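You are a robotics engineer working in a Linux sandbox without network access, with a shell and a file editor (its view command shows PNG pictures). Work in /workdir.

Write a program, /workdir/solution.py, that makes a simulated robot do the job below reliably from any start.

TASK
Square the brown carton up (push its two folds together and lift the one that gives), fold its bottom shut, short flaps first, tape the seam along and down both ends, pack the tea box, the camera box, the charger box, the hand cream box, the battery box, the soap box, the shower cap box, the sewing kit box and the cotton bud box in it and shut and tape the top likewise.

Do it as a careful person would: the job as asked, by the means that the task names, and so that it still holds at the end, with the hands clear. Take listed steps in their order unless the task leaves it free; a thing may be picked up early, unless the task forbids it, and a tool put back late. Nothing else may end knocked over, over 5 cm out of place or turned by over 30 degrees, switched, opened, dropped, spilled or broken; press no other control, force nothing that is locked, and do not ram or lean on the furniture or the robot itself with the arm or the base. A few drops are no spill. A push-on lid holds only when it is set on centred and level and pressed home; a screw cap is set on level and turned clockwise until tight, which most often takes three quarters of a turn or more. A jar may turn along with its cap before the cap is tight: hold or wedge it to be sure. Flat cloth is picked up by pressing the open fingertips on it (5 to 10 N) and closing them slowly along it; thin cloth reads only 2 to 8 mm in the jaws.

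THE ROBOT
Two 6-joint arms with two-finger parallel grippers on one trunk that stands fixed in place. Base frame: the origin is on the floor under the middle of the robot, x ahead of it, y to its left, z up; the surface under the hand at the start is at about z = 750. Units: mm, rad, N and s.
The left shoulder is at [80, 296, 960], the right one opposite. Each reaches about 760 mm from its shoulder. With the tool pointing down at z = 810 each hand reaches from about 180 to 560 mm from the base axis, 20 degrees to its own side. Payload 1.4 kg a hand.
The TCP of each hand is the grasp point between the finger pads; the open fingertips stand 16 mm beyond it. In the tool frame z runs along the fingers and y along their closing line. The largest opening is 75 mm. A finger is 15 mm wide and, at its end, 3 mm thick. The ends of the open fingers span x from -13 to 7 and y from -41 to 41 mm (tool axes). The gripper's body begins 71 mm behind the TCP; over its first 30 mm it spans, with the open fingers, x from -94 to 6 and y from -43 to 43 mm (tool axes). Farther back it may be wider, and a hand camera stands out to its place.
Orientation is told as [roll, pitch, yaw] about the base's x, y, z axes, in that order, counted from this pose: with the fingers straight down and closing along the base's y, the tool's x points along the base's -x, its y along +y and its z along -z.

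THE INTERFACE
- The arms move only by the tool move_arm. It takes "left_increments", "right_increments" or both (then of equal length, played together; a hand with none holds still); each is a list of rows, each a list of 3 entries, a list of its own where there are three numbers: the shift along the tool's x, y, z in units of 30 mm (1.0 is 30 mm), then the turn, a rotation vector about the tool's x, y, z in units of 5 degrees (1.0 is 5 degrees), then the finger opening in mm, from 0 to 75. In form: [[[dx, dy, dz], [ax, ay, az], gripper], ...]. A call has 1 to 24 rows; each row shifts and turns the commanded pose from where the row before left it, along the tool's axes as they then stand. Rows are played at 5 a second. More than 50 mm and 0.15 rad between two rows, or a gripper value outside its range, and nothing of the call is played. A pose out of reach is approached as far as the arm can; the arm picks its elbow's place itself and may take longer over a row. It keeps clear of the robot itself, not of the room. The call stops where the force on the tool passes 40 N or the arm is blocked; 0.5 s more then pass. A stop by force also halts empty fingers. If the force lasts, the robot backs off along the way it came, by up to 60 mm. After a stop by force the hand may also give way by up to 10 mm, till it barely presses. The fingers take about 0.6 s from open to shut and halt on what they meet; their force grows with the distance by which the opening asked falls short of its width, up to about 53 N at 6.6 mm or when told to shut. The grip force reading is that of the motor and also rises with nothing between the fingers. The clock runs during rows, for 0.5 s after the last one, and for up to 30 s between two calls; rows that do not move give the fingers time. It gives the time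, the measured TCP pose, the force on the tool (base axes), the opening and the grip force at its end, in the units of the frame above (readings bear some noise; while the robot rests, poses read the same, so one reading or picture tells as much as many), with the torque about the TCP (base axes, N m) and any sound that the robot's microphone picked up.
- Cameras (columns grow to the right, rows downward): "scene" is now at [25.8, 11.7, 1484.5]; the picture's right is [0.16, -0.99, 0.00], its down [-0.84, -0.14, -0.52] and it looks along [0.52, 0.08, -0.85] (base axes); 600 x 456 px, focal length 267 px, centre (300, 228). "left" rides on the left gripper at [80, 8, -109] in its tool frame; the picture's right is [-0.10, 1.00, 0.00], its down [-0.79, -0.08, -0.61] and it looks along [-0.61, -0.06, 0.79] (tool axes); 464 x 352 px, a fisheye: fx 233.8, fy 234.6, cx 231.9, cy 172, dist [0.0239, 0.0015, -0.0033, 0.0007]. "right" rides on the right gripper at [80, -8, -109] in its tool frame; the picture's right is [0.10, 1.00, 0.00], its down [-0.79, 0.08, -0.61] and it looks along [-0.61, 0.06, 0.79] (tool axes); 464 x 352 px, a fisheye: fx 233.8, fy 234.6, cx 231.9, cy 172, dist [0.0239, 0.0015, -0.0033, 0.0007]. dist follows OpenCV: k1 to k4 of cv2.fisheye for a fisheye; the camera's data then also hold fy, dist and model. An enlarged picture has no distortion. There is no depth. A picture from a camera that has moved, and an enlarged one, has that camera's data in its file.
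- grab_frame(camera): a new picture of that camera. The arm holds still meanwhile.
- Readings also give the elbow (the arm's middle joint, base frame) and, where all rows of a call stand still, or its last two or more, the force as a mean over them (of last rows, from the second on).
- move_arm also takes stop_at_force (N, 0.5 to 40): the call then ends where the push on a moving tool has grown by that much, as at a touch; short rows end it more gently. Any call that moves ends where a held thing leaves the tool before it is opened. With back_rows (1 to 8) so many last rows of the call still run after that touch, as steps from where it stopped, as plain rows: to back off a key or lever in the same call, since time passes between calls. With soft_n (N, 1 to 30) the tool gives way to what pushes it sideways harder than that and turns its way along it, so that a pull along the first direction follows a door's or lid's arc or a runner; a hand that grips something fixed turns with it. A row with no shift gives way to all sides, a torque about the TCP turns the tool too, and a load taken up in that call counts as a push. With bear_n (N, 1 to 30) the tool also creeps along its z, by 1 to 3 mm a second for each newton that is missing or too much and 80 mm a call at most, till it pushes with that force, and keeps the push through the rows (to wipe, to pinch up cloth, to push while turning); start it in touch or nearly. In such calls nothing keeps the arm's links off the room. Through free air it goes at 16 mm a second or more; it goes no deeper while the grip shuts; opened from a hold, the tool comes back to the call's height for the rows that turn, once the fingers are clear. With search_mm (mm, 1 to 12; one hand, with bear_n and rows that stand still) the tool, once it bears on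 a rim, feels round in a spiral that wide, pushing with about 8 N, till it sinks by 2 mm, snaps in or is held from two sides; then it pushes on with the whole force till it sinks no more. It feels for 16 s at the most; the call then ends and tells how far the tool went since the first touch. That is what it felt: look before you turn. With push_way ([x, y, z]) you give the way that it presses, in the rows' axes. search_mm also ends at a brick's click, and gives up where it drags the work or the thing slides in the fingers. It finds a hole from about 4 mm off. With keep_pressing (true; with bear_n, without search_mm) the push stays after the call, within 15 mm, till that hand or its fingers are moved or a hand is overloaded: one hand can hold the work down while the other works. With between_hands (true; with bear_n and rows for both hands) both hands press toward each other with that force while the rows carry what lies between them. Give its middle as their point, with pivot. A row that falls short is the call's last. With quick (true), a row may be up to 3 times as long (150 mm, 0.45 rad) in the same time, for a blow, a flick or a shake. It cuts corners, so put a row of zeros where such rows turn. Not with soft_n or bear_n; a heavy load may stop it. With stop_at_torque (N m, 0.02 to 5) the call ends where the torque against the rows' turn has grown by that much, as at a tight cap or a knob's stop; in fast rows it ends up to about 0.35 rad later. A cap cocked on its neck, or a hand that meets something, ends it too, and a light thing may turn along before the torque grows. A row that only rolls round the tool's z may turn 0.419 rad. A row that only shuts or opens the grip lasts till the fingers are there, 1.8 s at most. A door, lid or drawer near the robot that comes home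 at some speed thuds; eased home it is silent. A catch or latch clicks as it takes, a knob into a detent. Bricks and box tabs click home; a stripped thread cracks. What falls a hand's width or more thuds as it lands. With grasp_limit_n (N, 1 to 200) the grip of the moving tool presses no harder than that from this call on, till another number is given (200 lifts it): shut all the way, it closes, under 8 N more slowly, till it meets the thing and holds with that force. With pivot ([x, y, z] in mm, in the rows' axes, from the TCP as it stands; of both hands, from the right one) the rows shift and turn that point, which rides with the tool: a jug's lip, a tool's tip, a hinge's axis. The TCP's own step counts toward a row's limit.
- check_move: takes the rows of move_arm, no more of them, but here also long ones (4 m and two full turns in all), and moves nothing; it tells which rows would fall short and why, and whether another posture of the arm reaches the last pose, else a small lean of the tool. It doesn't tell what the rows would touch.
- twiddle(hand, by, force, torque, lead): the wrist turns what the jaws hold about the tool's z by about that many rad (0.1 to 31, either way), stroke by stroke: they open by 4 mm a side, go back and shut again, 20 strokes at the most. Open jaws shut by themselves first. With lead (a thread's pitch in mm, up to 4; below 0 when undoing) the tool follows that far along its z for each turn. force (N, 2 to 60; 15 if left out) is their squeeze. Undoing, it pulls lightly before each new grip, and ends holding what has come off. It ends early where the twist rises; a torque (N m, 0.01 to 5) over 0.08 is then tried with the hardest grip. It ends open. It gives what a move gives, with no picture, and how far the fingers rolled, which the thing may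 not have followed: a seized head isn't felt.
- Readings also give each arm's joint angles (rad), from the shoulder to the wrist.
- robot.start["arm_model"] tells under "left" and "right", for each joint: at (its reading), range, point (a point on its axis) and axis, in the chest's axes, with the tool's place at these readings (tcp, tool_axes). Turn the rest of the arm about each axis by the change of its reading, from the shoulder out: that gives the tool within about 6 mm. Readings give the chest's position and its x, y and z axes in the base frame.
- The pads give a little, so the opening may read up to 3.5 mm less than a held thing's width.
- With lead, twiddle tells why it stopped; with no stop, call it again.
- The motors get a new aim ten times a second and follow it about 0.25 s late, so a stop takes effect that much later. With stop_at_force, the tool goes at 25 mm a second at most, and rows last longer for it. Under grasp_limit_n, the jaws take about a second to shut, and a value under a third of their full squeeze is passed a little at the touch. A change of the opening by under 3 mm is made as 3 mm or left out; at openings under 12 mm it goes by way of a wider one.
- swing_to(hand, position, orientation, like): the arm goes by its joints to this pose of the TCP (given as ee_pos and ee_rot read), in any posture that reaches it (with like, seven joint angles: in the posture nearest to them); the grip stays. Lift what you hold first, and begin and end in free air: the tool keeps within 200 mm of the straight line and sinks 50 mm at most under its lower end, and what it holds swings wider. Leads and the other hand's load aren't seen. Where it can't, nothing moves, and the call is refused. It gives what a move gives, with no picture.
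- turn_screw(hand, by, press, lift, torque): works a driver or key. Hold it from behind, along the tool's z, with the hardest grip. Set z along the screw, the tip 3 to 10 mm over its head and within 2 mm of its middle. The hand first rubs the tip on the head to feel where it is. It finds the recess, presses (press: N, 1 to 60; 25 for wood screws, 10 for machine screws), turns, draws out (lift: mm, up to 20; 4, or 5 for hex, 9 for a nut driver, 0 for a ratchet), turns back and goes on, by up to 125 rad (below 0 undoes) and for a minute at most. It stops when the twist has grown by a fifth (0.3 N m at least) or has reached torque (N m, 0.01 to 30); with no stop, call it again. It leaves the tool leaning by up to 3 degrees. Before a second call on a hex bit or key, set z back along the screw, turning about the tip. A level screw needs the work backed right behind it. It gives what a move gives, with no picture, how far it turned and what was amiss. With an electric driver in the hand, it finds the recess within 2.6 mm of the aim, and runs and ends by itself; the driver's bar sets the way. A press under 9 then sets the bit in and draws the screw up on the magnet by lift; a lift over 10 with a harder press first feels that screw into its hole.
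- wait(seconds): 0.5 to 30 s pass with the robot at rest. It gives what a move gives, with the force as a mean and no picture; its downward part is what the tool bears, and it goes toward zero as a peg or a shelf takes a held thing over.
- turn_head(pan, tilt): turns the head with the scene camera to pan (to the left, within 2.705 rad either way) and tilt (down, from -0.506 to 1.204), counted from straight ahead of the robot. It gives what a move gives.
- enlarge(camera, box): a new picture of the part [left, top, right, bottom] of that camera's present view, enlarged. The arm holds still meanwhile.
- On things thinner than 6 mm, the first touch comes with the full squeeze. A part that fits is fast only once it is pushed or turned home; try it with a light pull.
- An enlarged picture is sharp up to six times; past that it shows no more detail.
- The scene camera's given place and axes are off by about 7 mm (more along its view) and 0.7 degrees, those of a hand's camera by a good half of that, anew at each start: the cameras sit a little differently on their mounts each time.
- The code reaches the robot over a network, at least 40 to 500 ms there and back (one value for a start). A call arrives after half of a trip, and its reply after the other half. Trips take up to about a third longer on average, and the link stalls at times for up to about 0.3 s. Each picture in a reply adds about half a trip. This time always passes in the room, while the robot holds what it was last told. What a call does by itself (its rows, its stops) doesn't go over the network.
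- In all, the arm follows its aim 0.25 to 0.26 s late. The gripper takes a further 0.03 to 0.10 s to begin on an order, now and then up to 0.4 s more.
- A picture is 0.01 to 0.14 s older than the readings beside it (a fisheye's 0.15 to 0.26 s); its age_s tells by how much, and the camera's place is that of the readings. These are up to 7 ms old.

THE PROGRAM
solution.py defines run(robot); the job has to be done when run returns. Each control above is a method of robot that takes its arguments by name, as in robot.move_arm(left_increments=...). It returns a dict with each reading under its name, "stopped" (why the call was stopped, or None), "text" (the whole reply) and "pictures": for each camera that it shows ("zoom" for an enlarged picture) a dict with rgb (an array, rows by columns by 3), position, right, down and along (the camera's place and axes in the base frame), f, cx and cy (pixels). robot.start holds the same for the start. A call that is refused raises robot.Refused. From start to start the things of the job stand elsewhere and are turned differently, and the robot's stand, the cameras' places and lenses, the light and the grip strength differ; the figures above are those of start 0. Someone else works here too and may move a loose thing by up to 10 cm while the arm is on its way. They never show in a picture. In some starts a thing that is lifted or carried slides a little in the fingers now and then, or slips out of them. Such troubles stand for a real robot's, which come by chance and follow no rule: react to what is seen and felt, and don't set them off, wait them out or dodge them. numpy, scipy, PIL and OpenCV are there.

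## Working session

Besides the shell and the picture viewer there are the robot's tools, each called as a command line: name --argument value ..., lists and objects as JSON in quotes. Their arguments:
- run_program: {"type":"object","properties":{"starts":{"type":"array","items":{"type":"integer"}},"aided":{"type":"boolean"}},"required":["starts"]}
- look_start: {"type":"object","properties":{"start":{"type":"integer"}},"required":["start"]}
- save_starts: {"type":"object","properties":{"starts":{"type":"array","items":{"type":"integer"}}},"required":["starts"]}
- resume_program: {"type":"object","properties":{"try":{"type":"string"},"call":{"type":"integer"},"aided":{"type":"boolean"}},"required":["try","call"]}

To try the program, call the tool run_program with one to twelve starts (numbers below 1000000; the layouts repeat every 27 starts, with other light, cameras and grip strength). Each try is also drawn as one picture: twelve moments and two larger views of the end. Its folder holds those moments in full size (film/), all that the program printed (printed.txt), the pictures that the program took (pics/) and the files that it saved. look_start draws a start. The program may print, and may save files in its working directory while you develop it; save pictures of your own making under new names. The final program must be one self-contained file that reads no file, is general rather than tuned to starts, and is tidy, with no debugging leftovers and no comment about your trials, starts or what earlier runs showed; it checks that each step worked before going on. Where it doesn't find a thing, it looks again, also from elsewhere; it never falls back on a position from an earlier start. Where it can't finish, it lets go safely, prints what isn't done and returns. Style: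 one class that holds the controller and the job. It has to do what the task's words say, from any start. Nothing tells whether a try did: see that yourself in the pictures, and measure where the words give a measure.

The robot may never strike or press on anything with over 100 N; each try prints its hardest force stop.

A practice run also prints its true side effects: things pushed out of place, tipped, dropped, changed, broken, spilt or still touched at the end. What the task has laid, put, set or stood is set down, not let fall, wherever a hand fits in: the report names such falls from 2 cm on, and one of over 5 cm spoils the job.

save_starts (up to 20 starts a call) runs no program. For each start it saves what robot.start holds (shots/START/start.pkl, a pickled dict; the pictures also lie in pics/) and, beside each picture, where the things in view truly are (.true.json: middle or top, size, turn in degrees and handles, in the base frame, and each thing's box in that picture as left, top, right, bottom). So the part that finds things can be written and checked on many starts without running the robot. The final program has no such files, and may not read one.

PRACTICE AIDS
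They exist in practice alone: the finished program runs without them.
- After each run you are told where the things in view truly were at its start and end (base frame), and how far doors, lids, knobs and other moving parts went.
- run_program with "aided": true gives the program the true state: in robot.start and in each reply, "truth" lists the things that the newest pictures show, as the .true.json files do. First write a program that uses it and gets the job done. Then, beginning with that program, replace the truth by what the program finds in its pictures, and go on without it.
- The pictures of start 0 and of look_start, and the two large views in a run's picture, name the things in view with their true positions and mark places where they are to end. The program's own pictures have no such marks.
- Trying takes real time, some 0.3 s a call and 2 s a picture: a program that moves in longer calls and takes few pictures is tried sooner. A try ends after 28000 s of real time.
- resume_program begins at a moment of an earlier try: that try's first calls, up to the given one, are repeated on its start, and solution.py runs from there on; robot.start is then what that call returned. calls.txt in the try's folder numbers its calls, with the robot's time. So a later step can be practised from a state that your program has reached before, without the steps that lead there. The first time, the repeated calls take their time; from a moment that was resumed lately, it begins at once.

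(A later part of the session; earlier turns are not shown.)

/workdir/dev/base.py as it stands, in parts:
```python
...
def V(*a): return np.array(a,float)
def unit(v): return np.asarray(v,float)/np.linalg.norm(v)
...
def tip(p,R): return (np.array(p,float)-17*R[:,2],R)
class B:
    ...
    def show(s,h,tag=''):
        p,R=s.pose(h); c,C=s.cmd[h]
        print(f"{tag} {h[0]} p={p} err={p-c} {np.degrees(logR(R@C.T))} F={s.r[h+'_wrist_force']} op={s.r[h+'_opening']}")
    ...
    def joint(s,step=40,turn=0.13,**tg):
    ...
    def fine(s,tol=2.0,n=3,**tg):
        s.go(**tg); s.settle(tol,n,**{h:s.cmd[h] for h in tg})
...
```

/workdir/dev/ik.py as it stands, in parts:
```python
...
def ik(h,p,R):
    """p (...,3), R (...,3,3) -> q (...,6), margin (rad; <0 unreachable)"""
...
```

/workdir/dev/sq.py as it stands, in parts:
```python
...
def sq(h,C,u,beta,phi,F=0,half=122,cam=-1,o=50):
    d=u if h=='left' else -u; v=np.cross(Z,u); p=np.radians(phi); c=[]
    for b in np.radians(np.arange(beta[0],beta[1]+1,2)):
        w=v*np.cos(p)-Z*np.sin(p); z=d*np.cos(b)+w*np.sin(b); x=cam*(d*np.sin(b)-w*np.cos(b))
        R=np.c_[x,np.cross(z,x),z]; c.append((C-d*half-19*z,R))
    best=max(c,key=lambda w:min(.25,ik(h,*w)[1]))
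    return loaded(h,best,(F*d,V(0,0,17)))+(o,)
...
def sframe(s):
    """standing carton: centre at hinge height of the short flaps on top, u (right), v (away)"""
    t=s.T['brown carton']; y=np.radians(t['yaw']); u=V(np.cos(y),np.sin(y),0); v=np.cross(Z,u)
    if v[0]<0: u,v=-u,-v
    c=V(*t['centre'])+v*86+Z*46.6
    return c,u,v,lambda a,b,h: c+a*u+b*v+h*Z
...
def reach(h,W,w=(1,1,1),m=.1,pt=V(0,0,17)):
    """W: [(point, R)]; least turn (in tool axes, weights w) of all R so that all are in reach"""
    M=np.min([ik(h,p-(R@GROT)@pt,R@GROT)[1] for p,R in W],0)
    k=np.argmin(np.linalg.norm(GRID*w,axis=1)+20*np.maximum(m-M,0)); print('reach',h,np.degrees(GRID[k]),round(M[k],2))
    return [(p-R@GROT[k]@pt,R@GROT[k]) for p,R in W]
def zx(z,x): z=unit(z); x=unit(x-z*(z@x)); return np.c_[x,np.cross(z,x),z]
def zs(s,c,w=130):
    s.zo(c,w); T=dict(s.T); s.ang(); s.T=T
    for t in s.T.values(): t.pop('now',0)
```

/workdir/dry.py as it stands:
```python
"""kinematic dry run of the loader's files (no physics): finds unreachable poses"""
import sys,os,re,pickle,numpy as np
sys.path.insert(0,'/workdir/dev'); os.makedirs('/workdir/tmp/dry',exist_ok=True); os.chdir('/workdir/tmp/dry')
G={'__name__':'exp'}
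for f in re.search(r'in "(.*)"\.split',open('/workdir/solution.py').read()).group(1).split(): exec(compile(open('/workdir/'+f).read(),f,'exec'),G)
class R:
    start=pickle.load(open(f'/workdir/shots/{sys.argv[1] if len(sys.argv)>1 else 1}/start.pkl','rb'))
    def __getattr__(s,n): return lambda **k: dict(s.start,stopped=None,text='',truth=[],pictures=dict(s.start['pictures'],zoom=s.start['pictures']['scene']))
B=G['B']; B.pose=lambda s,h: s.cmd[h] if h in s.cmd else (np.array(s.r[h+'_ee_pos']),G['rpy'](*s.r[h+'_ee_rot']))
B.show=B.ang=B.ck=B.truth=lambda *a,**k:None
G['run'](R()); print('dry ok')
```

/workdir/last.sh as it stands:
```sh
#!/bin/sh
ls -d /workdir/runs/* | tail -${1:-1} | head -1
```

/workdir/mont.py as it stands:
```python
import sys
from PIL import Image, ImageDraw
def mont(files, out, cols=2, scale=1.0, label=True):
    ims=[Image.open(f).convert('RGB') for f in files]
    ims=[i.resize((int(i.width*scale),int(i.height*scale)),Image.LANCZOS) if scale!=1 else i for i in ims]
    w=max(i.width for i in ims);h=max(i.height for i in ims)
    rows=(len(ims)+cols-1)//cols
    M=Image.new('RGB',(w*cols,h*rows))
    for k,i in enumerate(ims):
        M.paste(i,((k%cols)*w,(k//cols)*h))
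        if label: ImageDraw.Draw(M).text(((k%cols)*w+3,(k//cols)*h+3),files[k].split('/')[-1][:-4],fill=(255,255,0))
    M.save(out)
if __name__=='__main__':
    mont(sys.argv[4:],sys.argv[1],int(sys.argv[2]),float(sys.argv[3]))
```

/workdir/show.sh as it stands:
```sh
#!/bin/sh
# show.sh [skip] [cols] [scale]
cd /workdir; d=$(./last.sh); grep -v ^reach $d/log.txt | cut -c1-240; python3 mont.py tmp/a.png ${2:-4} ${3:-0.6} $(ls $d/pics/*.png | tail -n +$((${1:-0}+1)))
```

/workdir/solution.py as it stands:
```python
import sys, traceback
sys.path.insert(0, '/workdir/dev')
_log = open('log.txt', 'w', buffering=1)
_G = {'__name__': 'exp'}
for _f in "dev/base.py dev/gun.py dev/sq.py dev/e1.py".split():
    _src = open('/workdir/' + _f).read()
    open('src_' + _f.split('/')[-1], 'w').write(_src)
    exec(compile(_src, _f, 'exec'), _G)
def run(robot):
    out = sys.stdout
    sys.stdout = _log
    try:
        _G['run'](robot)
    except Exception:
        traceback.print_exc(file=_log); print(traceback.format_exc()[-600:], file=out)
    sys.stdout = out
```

resume_program --try "runs/038_start1" --call 114 --aided true

```text
start 1: the program ran to its end; ended at 347 s after 25 calls; force stops 0; side effects: none; picture: runs/040_start1/film.png
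truly, at the start (base frame, mm): brown carton middle [470.0, -60.0, 752.0], turned -90.0 degrees; tea box middle [409.0, 318.0, 773.0], turned -147.0 degrees; brown carton inside top [425.0, -60.0, 838.0], turned -90.0 degrees; camera box middle [517.0, 304.0, 772.0], turned 94.0 degrees; charger box middle [616.0, 211.0, 767.0], turned -134.0 degrees; hand cream box middle [540.0, 130.0, 768.0], turned -87.0 degrees; battery box middle [711.0, -104.0, 764.0], turned -3.0 degrees; soap box middle [449.0, 214.0, 762.0], turned 11.0 degrees; shower cap box middle [713.0, 95.0, 762.0], turned -14.0 degrees; sewing kit box middle [340.0, 221.0, 760.0], turned 140.0 degrees; cotton bud box middle [660.0, -239.0, 761.0], turned 65.0 degrees; blue tape gun middle [488.0, -461.0, 779.0], turned 2.0 degrees; brown carton back bottom flap middle [376.0, -230.0, 762.0], turned to 0.0 degrees (shut 90.0, open 0.0); brown carton left bottom flap middle [380.0, -25.0, 759.0], turned to 0.0 degrees (shut 90.0, open 0.0); brown carton left wall middle [470.0, -25.0, 759.0], turned to 2.0 degrees (shut 90.0, open 0.0); brown carton front bottom flap middle [376.0, -60.0, 752.0], turned to 0.0 degrees (shut 90.0, open 0.0)
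truly, at the end (base frame, mm): brown carton middle [335.0, -93.0, 886.0], turned -78.0 degrees; tea box middle [409.0, 318.0, 773.0], turned -147.0 degrees; brown carton inside top [420.0, -74.0, 931.0], turned -78.0 degrees; camera box middle [517.0, 304.0, 772.0], turned 94.0 degrees; charger box middle [616.0, 211.0, 767.0], turned -134.0 degrees; hand cream box middle [540.0, 130.0, 768.0], turned -87.0 degrees; battery box middle [711.0, -104.0, 764.0], turned -3.0 degrees; soap box middle [449.0, 214.0, 762.0], turned 11.0 degrees; shower cap box middle [713.0, 95.0, 762.0], turned -14.0 degrees; sewing kit box middle [340.0, 221.0, 760.0], turned 140.0 degrees; cotton bud box middle [660.0, -239.0, 761.0], turned 65.0 degrees; brown carton left bottom flap middle [402.0, 0.0, 940.0], turned to 81.3 degrees (shut 90.0, open 0.0); brown carton right bottom flap middle [439.0, -154.0, 938.0], turned to 84.3 degrees (shut 90.0, open 0.0); brown carton right wall middle [446.0, -197.0, 886.0], turned to 87.7 degrees (shut 90.0, open 0.0); brown carton left wall middle [395.0, 42.0, 886.0], turned to 87.7 degrees (shut 90.0, open 0.0); brown carton front bottom flap middle [334.0, -93.0, 980.0], turned to -1.4 degrees (shut 90.0, open 0.0)
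truly, parts that move: brown carton back bottom flap turns from 90 (shut) to 0 (open) degrees: 0 at the start, -1.4 to 0 on the way, -1.4 at the end; brown carton left bottom flap turns from 90 (shut) to 0 (open) degrees: 0 at the start, 0 to 134.1 on the way, 81.3 at the end; brown carton left wall turns from 90 (shut) to 0 (open) degrees: 2 at the start, 2 to 87.8 on the way, 87.7 at the end; brown carton front bottom flap turns from 90 (shut) to 0 (open) degrees: 0 at the start, -2 to 0 on the way, -1.4 at the end; brown carton right bottom flap turns from 90 (shut) to 0 (open) degrees: 24.3 at the start, 24.3 to 139.1 on the way, 84.3 at the end; brown carton right wall turns from 90 (shut) to 0 (open) degrees: 84.2 at the start, 84.2 to 87.8 on the way, 87.7 at the end; brown carton right top flap turns from 90 (shut) to 0 (open) degrees: -0.4 at the start, -0.4 to -0.4 on the way, -0.4 at the end
```

```bash
cd /workdir; ./show.sh 1 3 0.5
```

```text
    {'lbf': 132.4, 'lw': 87.7, 'rbf': 139.1, 'rtf': -0.4, 'rw': 87.7} [[348.0, -101.0, 886.0], -75.0, 90]
    {'fbf': -1.5, 'lbf': 70.5, 'lw': 87.7, 'rbf': 74.8, 'rw': 87.7} [[344.0, -99.0, 886.0], -76.0, 90]
    {'fbf': -1.5, 'lbf': 70.5, 'lw': 87.7, 'rbf': 74.8, 'rw': 87.7} [[344.0, -99.0, 886.0], -76.0, 90]
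--ck 120  t 161.6
    {'fbf': -1.5, 'lbf': 133.7, 'lw': 87.7, 'rbf': 138.8, 'rtf': -0.4, 'rw': 87.7} [[344.0, -98.0, 886.0], -76.0, 90]
    {'fbf': -1.4, 'lbf': 81.2, 'lw': 87.7, 'rbf': 84.3, 'rtf': -0.4, 'rw': 87.7} [[339.0, -94.0, 886.0], -77.0, 90]
    {'fbf': -1.4, 'lbf': 81.2, 'lw': 87.7, 'rbf': 84.3, 'rw': 87.7} [[339.0, -94.0, 886.0], -77.0, 90]
--ck 128  t 208.4
    {'fbf': -1.4, 'lbf': 134.0, 'lw': 87.8, 'rbf': 138.4, 'rtf': -0.4, 'rw': 87.8} [[339.0, -94.0, 886.0], -77.0, 90]
    {'fbf': -1.4, 'lbf': 81.3, 'lw': 87.7, 'rbf': 84.3, 'rtf': -0.4, 'rw': 87.7} [[335.0, -93.0, 886.0], -78.0, 90]
    {'fbf': -1.4, 'lbf': 81.3, 'lw': 87.7, 'rbf': 84.3, 'rw': 87.7} [[335.0, -93.0, 886.0], -78.0, 90]
--ck 139  t 347.1
```

```bash
cd /workdir
cat > tmp/t.py <<'E'
import sys; sys.path.insert(0,'/workdir/dev')
exec(open('/workdir/dev/base.py').read()); exec(open('/workdir/dev/sq.py').read())
rad=np.radians
for h,sg in (('right',1),('left',-1)):
  for z in (933,852):
    for yaw in (0,15,30):
      v=V(np.cos(rad(yaw)),np.sin(rad(yaw)),0); u=np.cross(v,Z); out=[]
      for cx,cy in ((400,0),(400,-80),(400,-160),(450,-80),(450,-160)):
        m=[]
        for a,hh in ((145,60),(60,0),(-55,0)):
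          l=rad(42); R=zx(-sg*u*np.sin(l)-Z*np.cos(l),-sg*u)
          q,mm=ik(h,*tip(V(cx,cy,z+hh)+sg*u*a-30*v,R)); m.append('%5.2f'%mm)
        out.append(' '.join(m))
      print(h,z,yaw,' | '.join(out))
E
python3 tmp/t.py
```

```text
right 933 0  0.39  0.14 -0.23 |  0.16  0.47  0.01 | -0.05  0.40  0.32 |  0.12  0.47  0.07 | -0.11  0.35  0.34
right 933 15  0.04  0.50  0.14 | -0.14  0.31  0.40 | -0.35  0.12  0.44 | -0.32  0.20  0.45 | -0.67  0.01  0.34
right 933 30 -0.60  0.11  0.43 | -0.69 -0.02  0.32 | -0.75 -0.16  0.17 | -0.65 -0.26  0.16 | -0.71 -0.45  0.04
right 852 0  0.49  0.14 -0.23 |  0.46  0.47  0.01 |  0.24  0.70  0.32 |  0.41  0.47  0.07 |  0.18  0.63  0.34
right 852 15  0.34  0.54  0.14 |  0.15  0.59  0.40 | -0.05  0.39  0.70 |  0.00  0.46  0.45 | -0.23  0.26  0.61
right 852 30 -0.11  0.36  0.52 | -0.27  0.24  0.59 | -0.61  0.09  0.44 | -0.51  0.03  0.42 | -0.58 -0.13  0.30
left 933 0  0.39  0.14 -0.23 |  0.16 -0.13 -0.39 | -0.12 -0.33 -0.51 |  0.20 -0.06 -0.32 | -0.05 -0.25 -0.44
left 933 15  0.05 -0.29 -0.55 | -0.32 -0.53 -0.69 | -0.56 -0.68 -0.78 | -0.25 -0.45 -0.62 | -0.48 -0.61 -0.72
left 933 30 -0.50 -0.71 -0.83 | -0.81 -0.89 -0.95 | -0.99 -1.01 -1.03 | -0.71 -0.81 -0.88 | -0.89 -0.93 -0.97
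left 852 0  0.49  0.14 -0.23 |  0.16 -0.13 -0.39 | -0.12 -0.33 -0.51 |  0.20 -0.06 -0.32 | -0.05 -0.25 -0.44
left 852 15  0.05 -0.29 -0.55 | -0.32 -0.53 -0.69 | -0.56 -0.68 -0.78 | -0.25 -0.45 -0.62 | -0.48 -0.61 -0.72
left 852 30 -0.50 -0.71 -0.83 | -0.81 -0.89 -0.95 | -0.99 -1.01 -1.03 | -0.71 -0.81 -0.88 | -0.89 -0.93 -0.97
```

```bash
cd /workdir; cat > dev/e1.py <<'E'
def run(robot):
    s=B(robot,(37,100)); H=('left','right'); rad=np.radians; sn=lambda a:np.sin(rad(a)); cs=lambda a:np.cos(rad(a))
    M={'left':V(395,39,932),'right':V(459,-196,932)}; c=(M['left']+M['right'])/2; u=unit(M['right']-M['left']); v=np.cross(Z,u)
    P=lambda a,b,z:c+a*u+b*v+z*Z
    def T(h,p,z,x,o=0,w=(1,1,1)): return reach(h,[(p,zx(z,x))],w,.04)[0]+(o,)
    Ls=lambda a,b,z,l=45,o=0: T('left',P(a,b,z),u*sn(l)-Z*cs(l),-u,o)
    Rs=lambda a,b,z,l=40: T('right',P(a,b,z),-u*sn(l)-Z*cs(l),-u)
    def st(): s.show('left'); s.show('right'); zs(s,c)
    s.joint(left=Ls(-200,0,110),right=Rs(200,0,110)); s.fine(left=Ls(-130,0,55),right=Rs(130,0,55))
    s.go(step=10,left=[Ls(-77,0,45),Ls(-60,0,15),Ls(-60,0,-15),Ls(-85,10,-22,55)],right=[Rs(77,0,45),Rs(60,0,15),Rs(55,0,-10),Rs(30,-30,-5)]); st(); s.ck()
    s.go(step=10,right=[Rs(-55,-33,0),Rs(-55,-33,-22)]); st(); s.ck()
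    d=unit(u+v)*cs(25)-Z*sn(25)
    Lb=lambda be,dz=0,a=-85: T('left',P(a,84-88*sn(be),4+88*cs(be)+dz)+35*d,d,-Z)
    s.go(left=[Ls(-150,10,30,55),Ls(-170,20,120,55)]); s.joint(left=Lb(0,40)); s.fine(left=Lb(0,12)); st(); s.ck()
    s.go(step=10,left=[Lb(be,-8) for be in (0,15,30,45)]); st(); s.ck()
    s.go(right=[Rs(-20,-33,40),Rs(60,-33,130),Rs(120,-100,140)]); st()
    s.go(step=10,left=[Lb(60,-8),Ls(-60,30,10,55),Ls(-60,30,-40,55)]); st(); s.ck()
E
python3 dry.py 2>&1 | grep -v '0. 0. 0.' | tr '\n' ' ' | sed 's/reach //g'
```

```text
right [-24.   0.   0.] 0.12 right [-12.   0.   0.] 0.18 right [-6.  0.  0.] 0.19 right [-12.   0.   0.] 0.12 right [-18.  -6.   0.] 0.06 dry ok 
```

resume_program --try "runs/037_start1" --call 100 --aided true

```text
start 1: the program ran to its end; ended at 166 s after 18 calls; force stops 0; side effects: post carton left bottom is still touched; picture: runs/041_start1/film.png
truly, at the start (base frame, mm): brown carton middle [470.0, -60.0, 752.0], turned -90.0 degrees; tea box middle [409.0, 318.0, 773.0], turned -147.0 degrees; brown carton inside top [425.0, -60.0, 838.0], turned -90.0 degrees; camera box middle [517.0, 304.0, 772.0], turned 94.0 degrees; charger box middle [616.0, 211.0, 767.0], turned -134.0 degrees; hand cream box middle [540.0, 130.0, 768.0], turned -87.0 degrees; battery box middle [711.0, -104.0, 764.0], turned -3.0 degrees; soap box middle [449.0, 214.0, 762.0], turned 11.0 degrees; shower cap box middle [713.0, 95.0, 762.0], turned -14.0 degrees; sewing kit box middle [340.0, 221.0, 760.0], turned 140.0 degrees; cotton bud box middle [660.0, -239.0, 761.0], turned 65.0 degrees; blue tape gun middle [488.0, -461.0, 779.0], turned 2.0 degrees; brown carton back bottom flap middle [376.0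, -230.0, 762.0], turned to 0.0 degrees (shut 90.0, open 0.0); brown carton left bottom flap middle [380.0, -25.0, 759.0], turned to 0.0 degrees (shut 90.0, open 0.0); brown carton left wall middle [470.0, -25.0, 759.0], turned to 2.0 degrees (shut 90.0, open 0.0); brown carton front bottom flap middle [376.0, -60.0, 752.0], turned to 0.0 degrees (shut 90.0, open 0.0)
truly, at the end (base frame, mm): brown carton middle [333.0, -17.0, 886.0], turned -80.0 degrees; tea box middle [409.0, 318.0, 773.0], turned -147.0 degrees; brown carton inside top [418.0, -1.0, 931.0], turned -80.0 degrees; camera box middle [517.0, 304.0, 772.0], turned 94.0 degrees; charger box middle [616.0, 211.0, 767.0], turned -134.0 degrees; hand cream box middle [540.0, 130.0, 768.0], turned -87.0 degrees; battery box middle [711.0, -104.0, 764.0], turned -3.0 degrees; soap box middle [449.0, 214.0, 762.0], turned 11.0 degrees; shower cap box middle [713.0, 95.0, 762.0], turned -14.0 degrees; sewing kit box middle [340.0, 221.0, 760.0], turned 140.0 degrees; cotton bud box middle [660.0, -239.0, 761.0], turned 65.0 degrees; brown carton back wall middle [505.0, 8.0, 886.0], turned to 92.4 degrees (shut 90.0, open 0.0); brown carton right bottom flap middle [436.0, -92.0, 962.0], turned to 49.1 degrees (shut 90.0, open 0.0); brown carton left bottom flap middle [403.0, 73.0, 939.0], turned to 82.6 degrees (shut 90.0, open 0.0); brown carton back bottom flap middle [504.0, 8.0, 980.0], turned to 0.5 degrees (shut 90.0, open 0.0); brown carton front bottom flap middle [332.0, -17.0, 980.0], turned to -1.4 degrees (shut 90.0, open 0.0)
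truly, parts that move: brown carton back bottom flap turns from 90 (shut) to 0 (open) degrees: 0 at the start, -1.4 to 0.8 on the way, 0.5 at the end; brown carton left bottom flap turns from 90 (shut) to 0 (open) degrees: 0 at the start, 0 to 98.5 on the way, 82.6 at the end; brown carton left wall turns from 90 (shut) to 0 (open) degrees: 2 at the start, 2 to 88.5 on the way, 88.5 at the end; brown carton front bottom flap turns from 90 (shut) to 0 (open) degrees: 0 at the start, -1.5 to 0 on the way, -1.4 at the end; brown carton right bottom flap turns from 90 (shut) to 0 (open) degrees: 24.3 at the start, 24.3 to 96 on the way, 49.1 at the end; brown carton right wall turns from 90 (shut) to 0 (open) degrees: 84.2 at the start, 84.2 to 88.5 on the way, 87.7 at the end; brown carton back wall turns from 90 (shut) to 0 (open) degrees: 92.3 at the start, 91.7 to 92.4 on the way, 92.4 at the end
```

```bash
cd /workdir; ./show.sh 1 3 0.6
```

```text
 l p=[418.9   8.6 932.1] err=[  8.2 -11.   12.3] [-1.8 -2.4 -0.6] F=[3.4, -3.4, 2.8] op=0.0
 r p=[ 409.  -122.   949.4] err=[0.2 3.9 9.4] [ 2.1  0.5 -0.1] F=[6.6, -2.2, 3.9] op=0.0
    {'Bbf': -1.4, 'fbf': -1.4, 'lbf': 98.5, 'lw': 88.5, 'rbf': 96.0, 'rw': 88.5} [[341.0, -89.0, 886.0], -76.0, 90]
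--ck 106  t 147.8
 l p=[417.8   9.3 930.8] err=[  7.1 -10.3  11. ] [-1.7 -2.1 -0.7] F=[1.9, -1.8, 3.0] op=0.0
 r p=[387.6 -43.5 953. ] err=[ 4.   1.1 30. ] [ 2.3 -1.7 -0.2] F=[2.0, -3.5, 10.5] op=0.0
    {'Bbf': -1.4, 'Bw': 92.3, 'fbf': -1.4, 'lbf': 83.3, 'rbf': 91.9} [[325.0, -22.0, 886.0], -79.0, 90]
--ck 108  t 150.9
 l p=[ 500.3   16.2 1029.5] err=[ 0.4 -1.3  1.1] [ 0.5  0.1 -0.4] F=[0.6, -0.1, 2.6] op=0.0
 r p=[386.  -35.1 953.5] err=[ 2.4  9.5 30.5] [ 4.3 -2.3  0.8] F=[-0.1, -0.1, 7.1] op=0.0
    {'Bbf': -1.4, 'Bw': 91.7, 'fbf': -1.4, 'lbf': 40.7, 'rbf': 91.7, 'rw': 88.3} [[321.0, -8.0, 886.0], -77.0, 90]
--ck 112  t 155.9
 l p=[447.9  -0.8 988.2] err=[ 8.1 -1.9  5.6] [ 0.4 -1.1 -0.2] F=[7.4, -2.6, 3.7] op=0.0
 r p=[384.9 -35.1 953.6] err=[ 1.3  9.5 30.6] [ 4.2 -1.9  0.7] F=[0.4, 0.2, 8.0] op=0.0
    {'Bbf': 0.8, 'fbf': -1.4, 'lbf': 71.7, 'rbf': 91.6, 'rw': 87.7} [[319.0, -9.0, 886.0], -77.0, 90]
--ck 114  t 158.8
 l p=[446.2  -1.6 986.5] err=[ 6.4 -2.7  3.9] [ 0.1 -0.8 -0.2] F=[2.6, -1.5, 0.9] op=0.0
 r p=[ 363.8 -228.1 1087.9] err=[4.4 2.5 2.5] [0.7 0.1 0.2] F=[2.7, -0.4, 1.9] op=0.0
    {'Bbf': 0.7, 'Bw': 92.4, 'fbf': -1.4, 'lbf': 52.5, 'rbf': 49.1} [[323.0, -52.0, 886.0], -75.0, 90]
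 l p=[440.1  -8.4 917.4] err=[ 3.6 -9.1 15.6] [-1.5 -2.2 -0.4] F=[1.7, -1.4, 3.6] op=0.0
 r p=[ 363.9 -228.2 1087.8] err=[4.5 2.4 2.4] [0.7 0.1 0.2] F=[3.5, -0.2, 0.6] op=0.0
    {'Bbf': 0.5, 'Bw': 92.4, 'fbf': -1.4, 'lbf': 82.6, 'rbf': 49.1} [[333.0, -17.0, 886.0], -80.0, 90]
--ck 118  t 165.6
```

View /workdir/tmp/a.png

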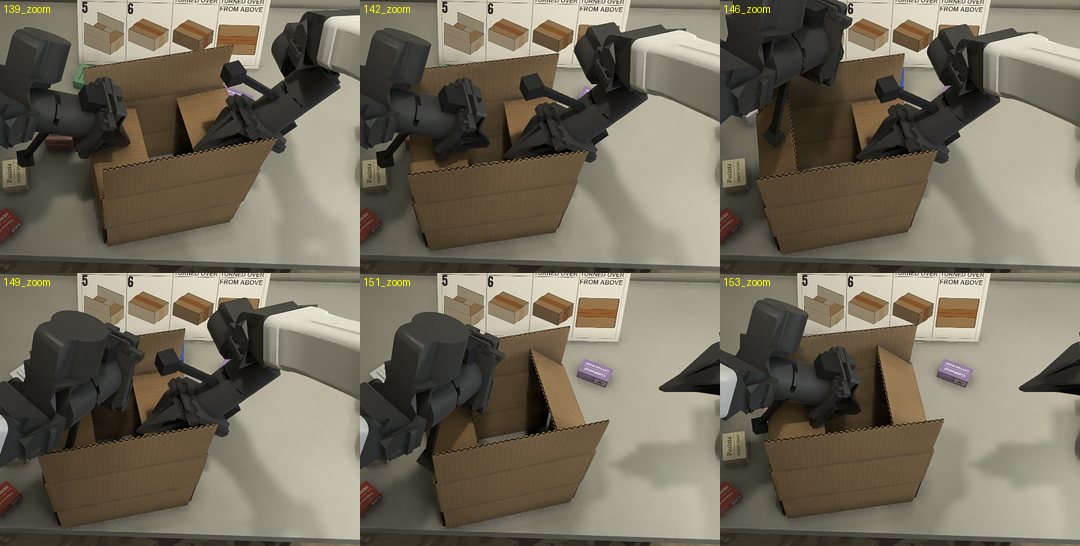

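```bash
cd /workdir
cat >> dev/sq.py <<'E'
rad=np.radians; sn=lambda a:np.sin(rad(a)); cs=lambda a:np.cos(rad(a)); H=('left','right')
class K:
    """standing carton seen from above; origin at the middle, level of the short flaps' hinges"""
    def __init__(k,s): k.s=s
    def set(k,c,yaw): k.c=np.array(c,float); k.v=V(cs(yaw),sn(yaw),0); k.u=np.cross(k.v,Z)
    def look(k,show=1):
        s=k.s
        if show: s.show('left'); s.show('right')
        zs(s,k.c); c,k.u,k.v,_=sframe(s); k.c=c
    def P(k,a,b,z): return k.c+a*k.u+b*k.v+z*Z
    def T(k,h,p,z,x,o=0,w=(1,1,1)): return reach(h,[(p,zx(z,x))],w,.04)[0]+(o,)
    def Ls(k,a,b,z,l=45,o=0): return k.T('left',k.P(a,b,z),k.u*sn(l)-Z*cs(l),-k.u,o)
    def Ro(k,a,b,z,l=45,o=0): return k.T('right',k.P(a,b,z),-k.u*sn(l)-Z*cs(l),k.u,o)
    def Rs(k,a,b,z,l=30): return k.T('right',k.P(a,b,z),-k.u*sn(l)-Z*cs(l),-k.u)
    def Lb(k,be,dz=0,a=-80):
        d=unit(k.u+k.v)*cs(25)-Z*sn(25); return k.T('left',k.P(a,84-88*sn(be),4+88*cs(be)+dz)+35*d,d,-Z)
    def Rf(k,a,b,z,l=0): return k.T('right',k.P(a,b,z),k.v*sn(l)-Z*cs(l),-k.v)
E
cat > dev/e1.py <<'E'
def run(robot):
    s=B(robot,(37,100)); k=K(s); k.set((427,-78,932),15); Ls,Rs,Lb,Rf=k.Ls,k.Rs,k.Lb,k.Rf
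    s.joint(left=Ls(-200,0,110),right=Rs(200,0,110,40)); s.fine(left=Ls(-130,0,55),right=Rs(130,0,55,35))
    s.go(step=10,left=[Ls(-77,0,45),Ls(-60,0,15),Ls(-60,0,-15),Ls(-85,15,-22,55)],right=[Rs(77,0,45),Rs(60,0,15),Rs(55,0,-10,25),Rs(30,-30,-3,25)]); k.look(); s.ck()
    s.go(step=10,right=[Rs(-55,-33,-3,25),Rs(-55,-33,-25,34)]); k.look(); s.ck()
    s.go(left=[Ls(-150,10,30,55),Ls(-170,20,120,55)]); s.joint(left=Lb(0,40)); s.fine(left=Lb(0,12)); k.look(); s.ck()
    s.go(step=10,left=[Lb(be,-8) for be in (0,15,30,45)]); k.look(); s.ck()
    s.go(right=[Rs(-20,-33,40),Rs(60,-33,130),Rs(120,-100,140)]); k.look()
    s.go(step=10,left=[Lb(60,-8),Ls(-60,30,10,55),Ls(-60,30,-40,55)]); k.look(); s.ck()
E
python3 dry.py 2>&1 | tail -3
```

```text
reach left [0. 0. 0.] 0.89
reach left [0. 0. 0.] 0.89
dry ok
```

resume_program --try "runs/037_start1" --call 100 --aided true

```text
start 1: the program ran to its end; ended at 174 s after 21 calls; force stops 0; side effects: post carton left bottom is still touched; picture: runs/042_start1/film.png
truly, at the start (base frame, mm): brown carton middle [470.0, -60.0, 752.0], turned -90.0 degrees; tea box middle [409.0, 318.0, 773.0], turned -147.0 degrees; brown carton inside top [425.0, -60.0, 838.0], turned -90.0 degrees; camera box middle [517.0, 304.0, 772.0], turned 94.0 degrees; charger box middle [616.0, 211.0, 767.0], turned -134.0 degrees; hand cream box middle [540.0, 130.0, 768.0], turned -87.0 degrees; battery box middle [711.0, -104.0, 764.0], turned -3.0 degrees; soap box middle [449.0, 214.0, 762.0], turned 11.0 degrees; shower cap box middle [713.0, 95.0, 762.0], turned -14.0 degrees; sewing kit box middle [340.0, 221.0, 760.0], turned 140.0 degrees; cotton bud box middle [660.0, -239.0, 761.0], turned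 65.0 degrees; blue tape gun middle [488.0, -461.0, 779.0], turned 2.0 degrees; brown carton back bottom flap middle [376.0, -230.0, 762.0], turned to 0.0 degrees (shut 90.0, open 0.0); brown carton left bottom flap middle [380.0, -25.0, 759.0], turned to 0.0 degrees (shut 90.0, open 0.0); brown carton left wall middle [470.0, -25.0, 759.0], turned to 2.0 degrees (shut 90.0, open 0.0); brown carton front bottom flap middle [376.0, -60.0, 752.0], turned to 0.0 degrees (shut 90.0, open 0.0)
truly, at the end (base frame, mm): brown carton middle [248.0, 206.0, 881.0], turned -77.0 degrees; tea box middle [433.0, 338.0, 773.0], turned -167.0 degrees; brown carton inside top [331.0, 225.0, 929.0], turned -77.0 degrees; camera box middle [517.0, 304.0, 772.0], turned 94.0 degrees; charger box middle [616.0, 211.0, 767.0], turned -134.0 degrees; hand cream box middle [540.0, 130.0, 768.0], turned -87.0 degrees; battery box middle [711.0, -104.0, 764.0], turned -3.0 degrees; soap box middle [454.0, 253.0, 762.0], turned -46.0 degrees; shower cap box middle [713.0, 95.0, 762.0], turned -14.0 degrees; sewing kit box middle [311.0, 378.0, 760.0], turned 139.0 degrees; cotton bud box middle [660.0, -239.0, 761.0], turned 65.0 degrees; brown carton left bottom flap middle [313.0, 299.0, 924.0], turned to 98.9 degrees (shut 90.0, open 0.0); brown carton back wall middle [419.0, 238.0, 887.0], turned to 92.2 degrees (shut 90.0, open 0.0); brown carton back bottom flap middle [417.0, 238.0, 981.0], turned to -1.4 degrees (shut 90.0, open 0.0); brown carton right bottom flap middle [351.0, 140.0, 952.0], turned to 61.5 degrees (shut 90.0, open 0.0); brown carton left wall middle [306.0, 341.0, 884.0], turned to 87.8 degrees (shut 90.0, open 0.0)
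truly, parts that move: brown carton back bottom flap turns from 90 (shut) to 0 (open) degrees: 0 at the start, -1.5 to 0 on the way, -1.4 at the end; brown carton left bottom flap turns from 90 (shut) to 0 (open) degrees: 0 at the start, 0 to 99.5 on the way, 98.9 at the end; brown carton left wall turns from 90 (shut) to 0 (open) degrees: 2 at the start, 2 to 92 on the way, 87.8 at the end; brown carton front bottom flap turns from 90 (shut) to 0 (open) degrees: 0 at the start, -1.5 to 0 on the way, -1.5 at the end; brown carton right bottom flap turns from 90 (shut) to 0 (open) degrees: 24.3 at the start, 24.3 to 103.8 on the way, 61.5 at the end; brown carton right wall turns from 90 (shut) to 0 (open) degrees: 84.2 at the start, 84.2 to 92.2 on the way, 90.3 at the end; brown carton back wall turns from 90 (shut) to 0 (open) degrees: 89.7 at the start, 89.7 to 92.8 on the way, 92.2 at the end; brown carton right top flap turns from 90 (shut) to 0 (open) degrees: -0.4 at the start, -0.4 to -0.4 on the way, -0.4 at the end
```

```bash
cd /workdir; ./show.sh 1 3 0.6
```

```text
 l p=[422.1  13.8 927.3] err=[ 6.2 -7.6  7.5] [-1.2 -1.7 -0.2] F=[2.2, -2.0, 2.1] op=0.0
 r p=[ 416.1 -122.   956. ] err=[ 8.5 -0.3 11.6] [ 1.1 -1.7 -0.4] F=[6.2, -1.5, 4.0] op=0.0
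    {'Bbf': -1.5, 'fbf': -1.5, 'lbf': 99.5, 'lw': 92.0, 'rbf': 92.1, 'rw': 92.0} [[322.0, -64.0, 886.0], -78.0, 90]
--ck 107  t 148.6
 l p=[422.1  14.8 926.2] err=[ 6.2 -6.6  6.4] [-1.  -1.6 -0.3] F=[2.4, -1.7, 2.1] op=0.0
 r p=[368.6  -3.5 944.5] err=[ 4.2  5.  22.8] [ 1.7 -1.6 -0.2] F=[3.3, 0.5, 6.7] op=0.0
    {'Bbf': -1.5, 'Bw': 89.7, 'fbf': -1.5, 'lbf': 73.6, 'rbf': 96.4} [[299.0, 10.0, 886.0], -83.0, 90]
--ck 109  t 152.6
 l p=[ 471.7   99.5 1027.6] err=[ 2.9 -2.9 -2.8] [ 0.8  0.2 -0.4] F=[2.8, -1.0, -0.4] op=0.0
 r p=[364.    8.6 952.3] err=[-0.4 17.1 30.6] [ 6.2 -1.6  1.4] F=[-0.5, 1.4, 4.8] op=0.0
    {'Bbf': -1.4, 'fbf': -1.5, 'lbf': 40.0, 'rbf': 103.7, 'rtf': -0.4, 'rw': 92.1} [[296.0, 83.0, 886.0], -63.0, 90]
--ck 115  t 160.2
 l p=[375.8 196.  989.8] err=[ 4.6 -2.2  6.6] [ 0.3 -0.9 -0.3] F=[2.6, 0.7, 1.6] op=0.0
 r p=[363.9   8.6 952.3] err=[-0.5 17.1 30.6] [ 6.2 -1.6  1.4] F=[-0.4, 2.2, 5.4] op=0.0
    {'Bbf': -1.4, 'fbf': -1.5, 'lbf': 48.9, 'rbf': 103.5, 'rw': 90.3} [[292.0, 81.0, 886.0], -62.0, 90]
--ck 117  t 165.7
 l p=[375.7 196.  989.8] err=[ 4.5 -2.2  6.6] [ 0.3 -0.9 -0.3] F=[2.7, 0.6, 1.6] op=0.0
 r p=[ 341.1  -38.6 1088.4] err=[2.1 2.5 2.1] [-0.1  0.   0.1] F=[4.3, 2.6, 1.5] op=0.0
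    {'Bbf': -1.4, 'Bw': 92.8, 'fbf': -1.5, 'lbf': 48.9, 'rbf': 70.9} [[274.0, 129.0, 886.0], -64.0, 90]
 l p=[348.9 242.1 910.2] err=[ 3.  -4.2  7.8] [-0.6 -0.8 -0.7] F=[0.4, -1.1, 4.0] op=0.0
 r p=[ 341.2  -38.5 1088.3] err=[2.2 2.6 2. ] [-0.1  0.   0.1] F=[3.3, 1.4, 1.4] op=0.0
    {'Bbf': -1.4, 'Bw': 92.2, 'lbf': 98.9, 'lw': 87.8, 'rbf': 61.5} [[248.0, 206.0, 881.0], -77.0, 88]
--ck 121  t 173.4
```

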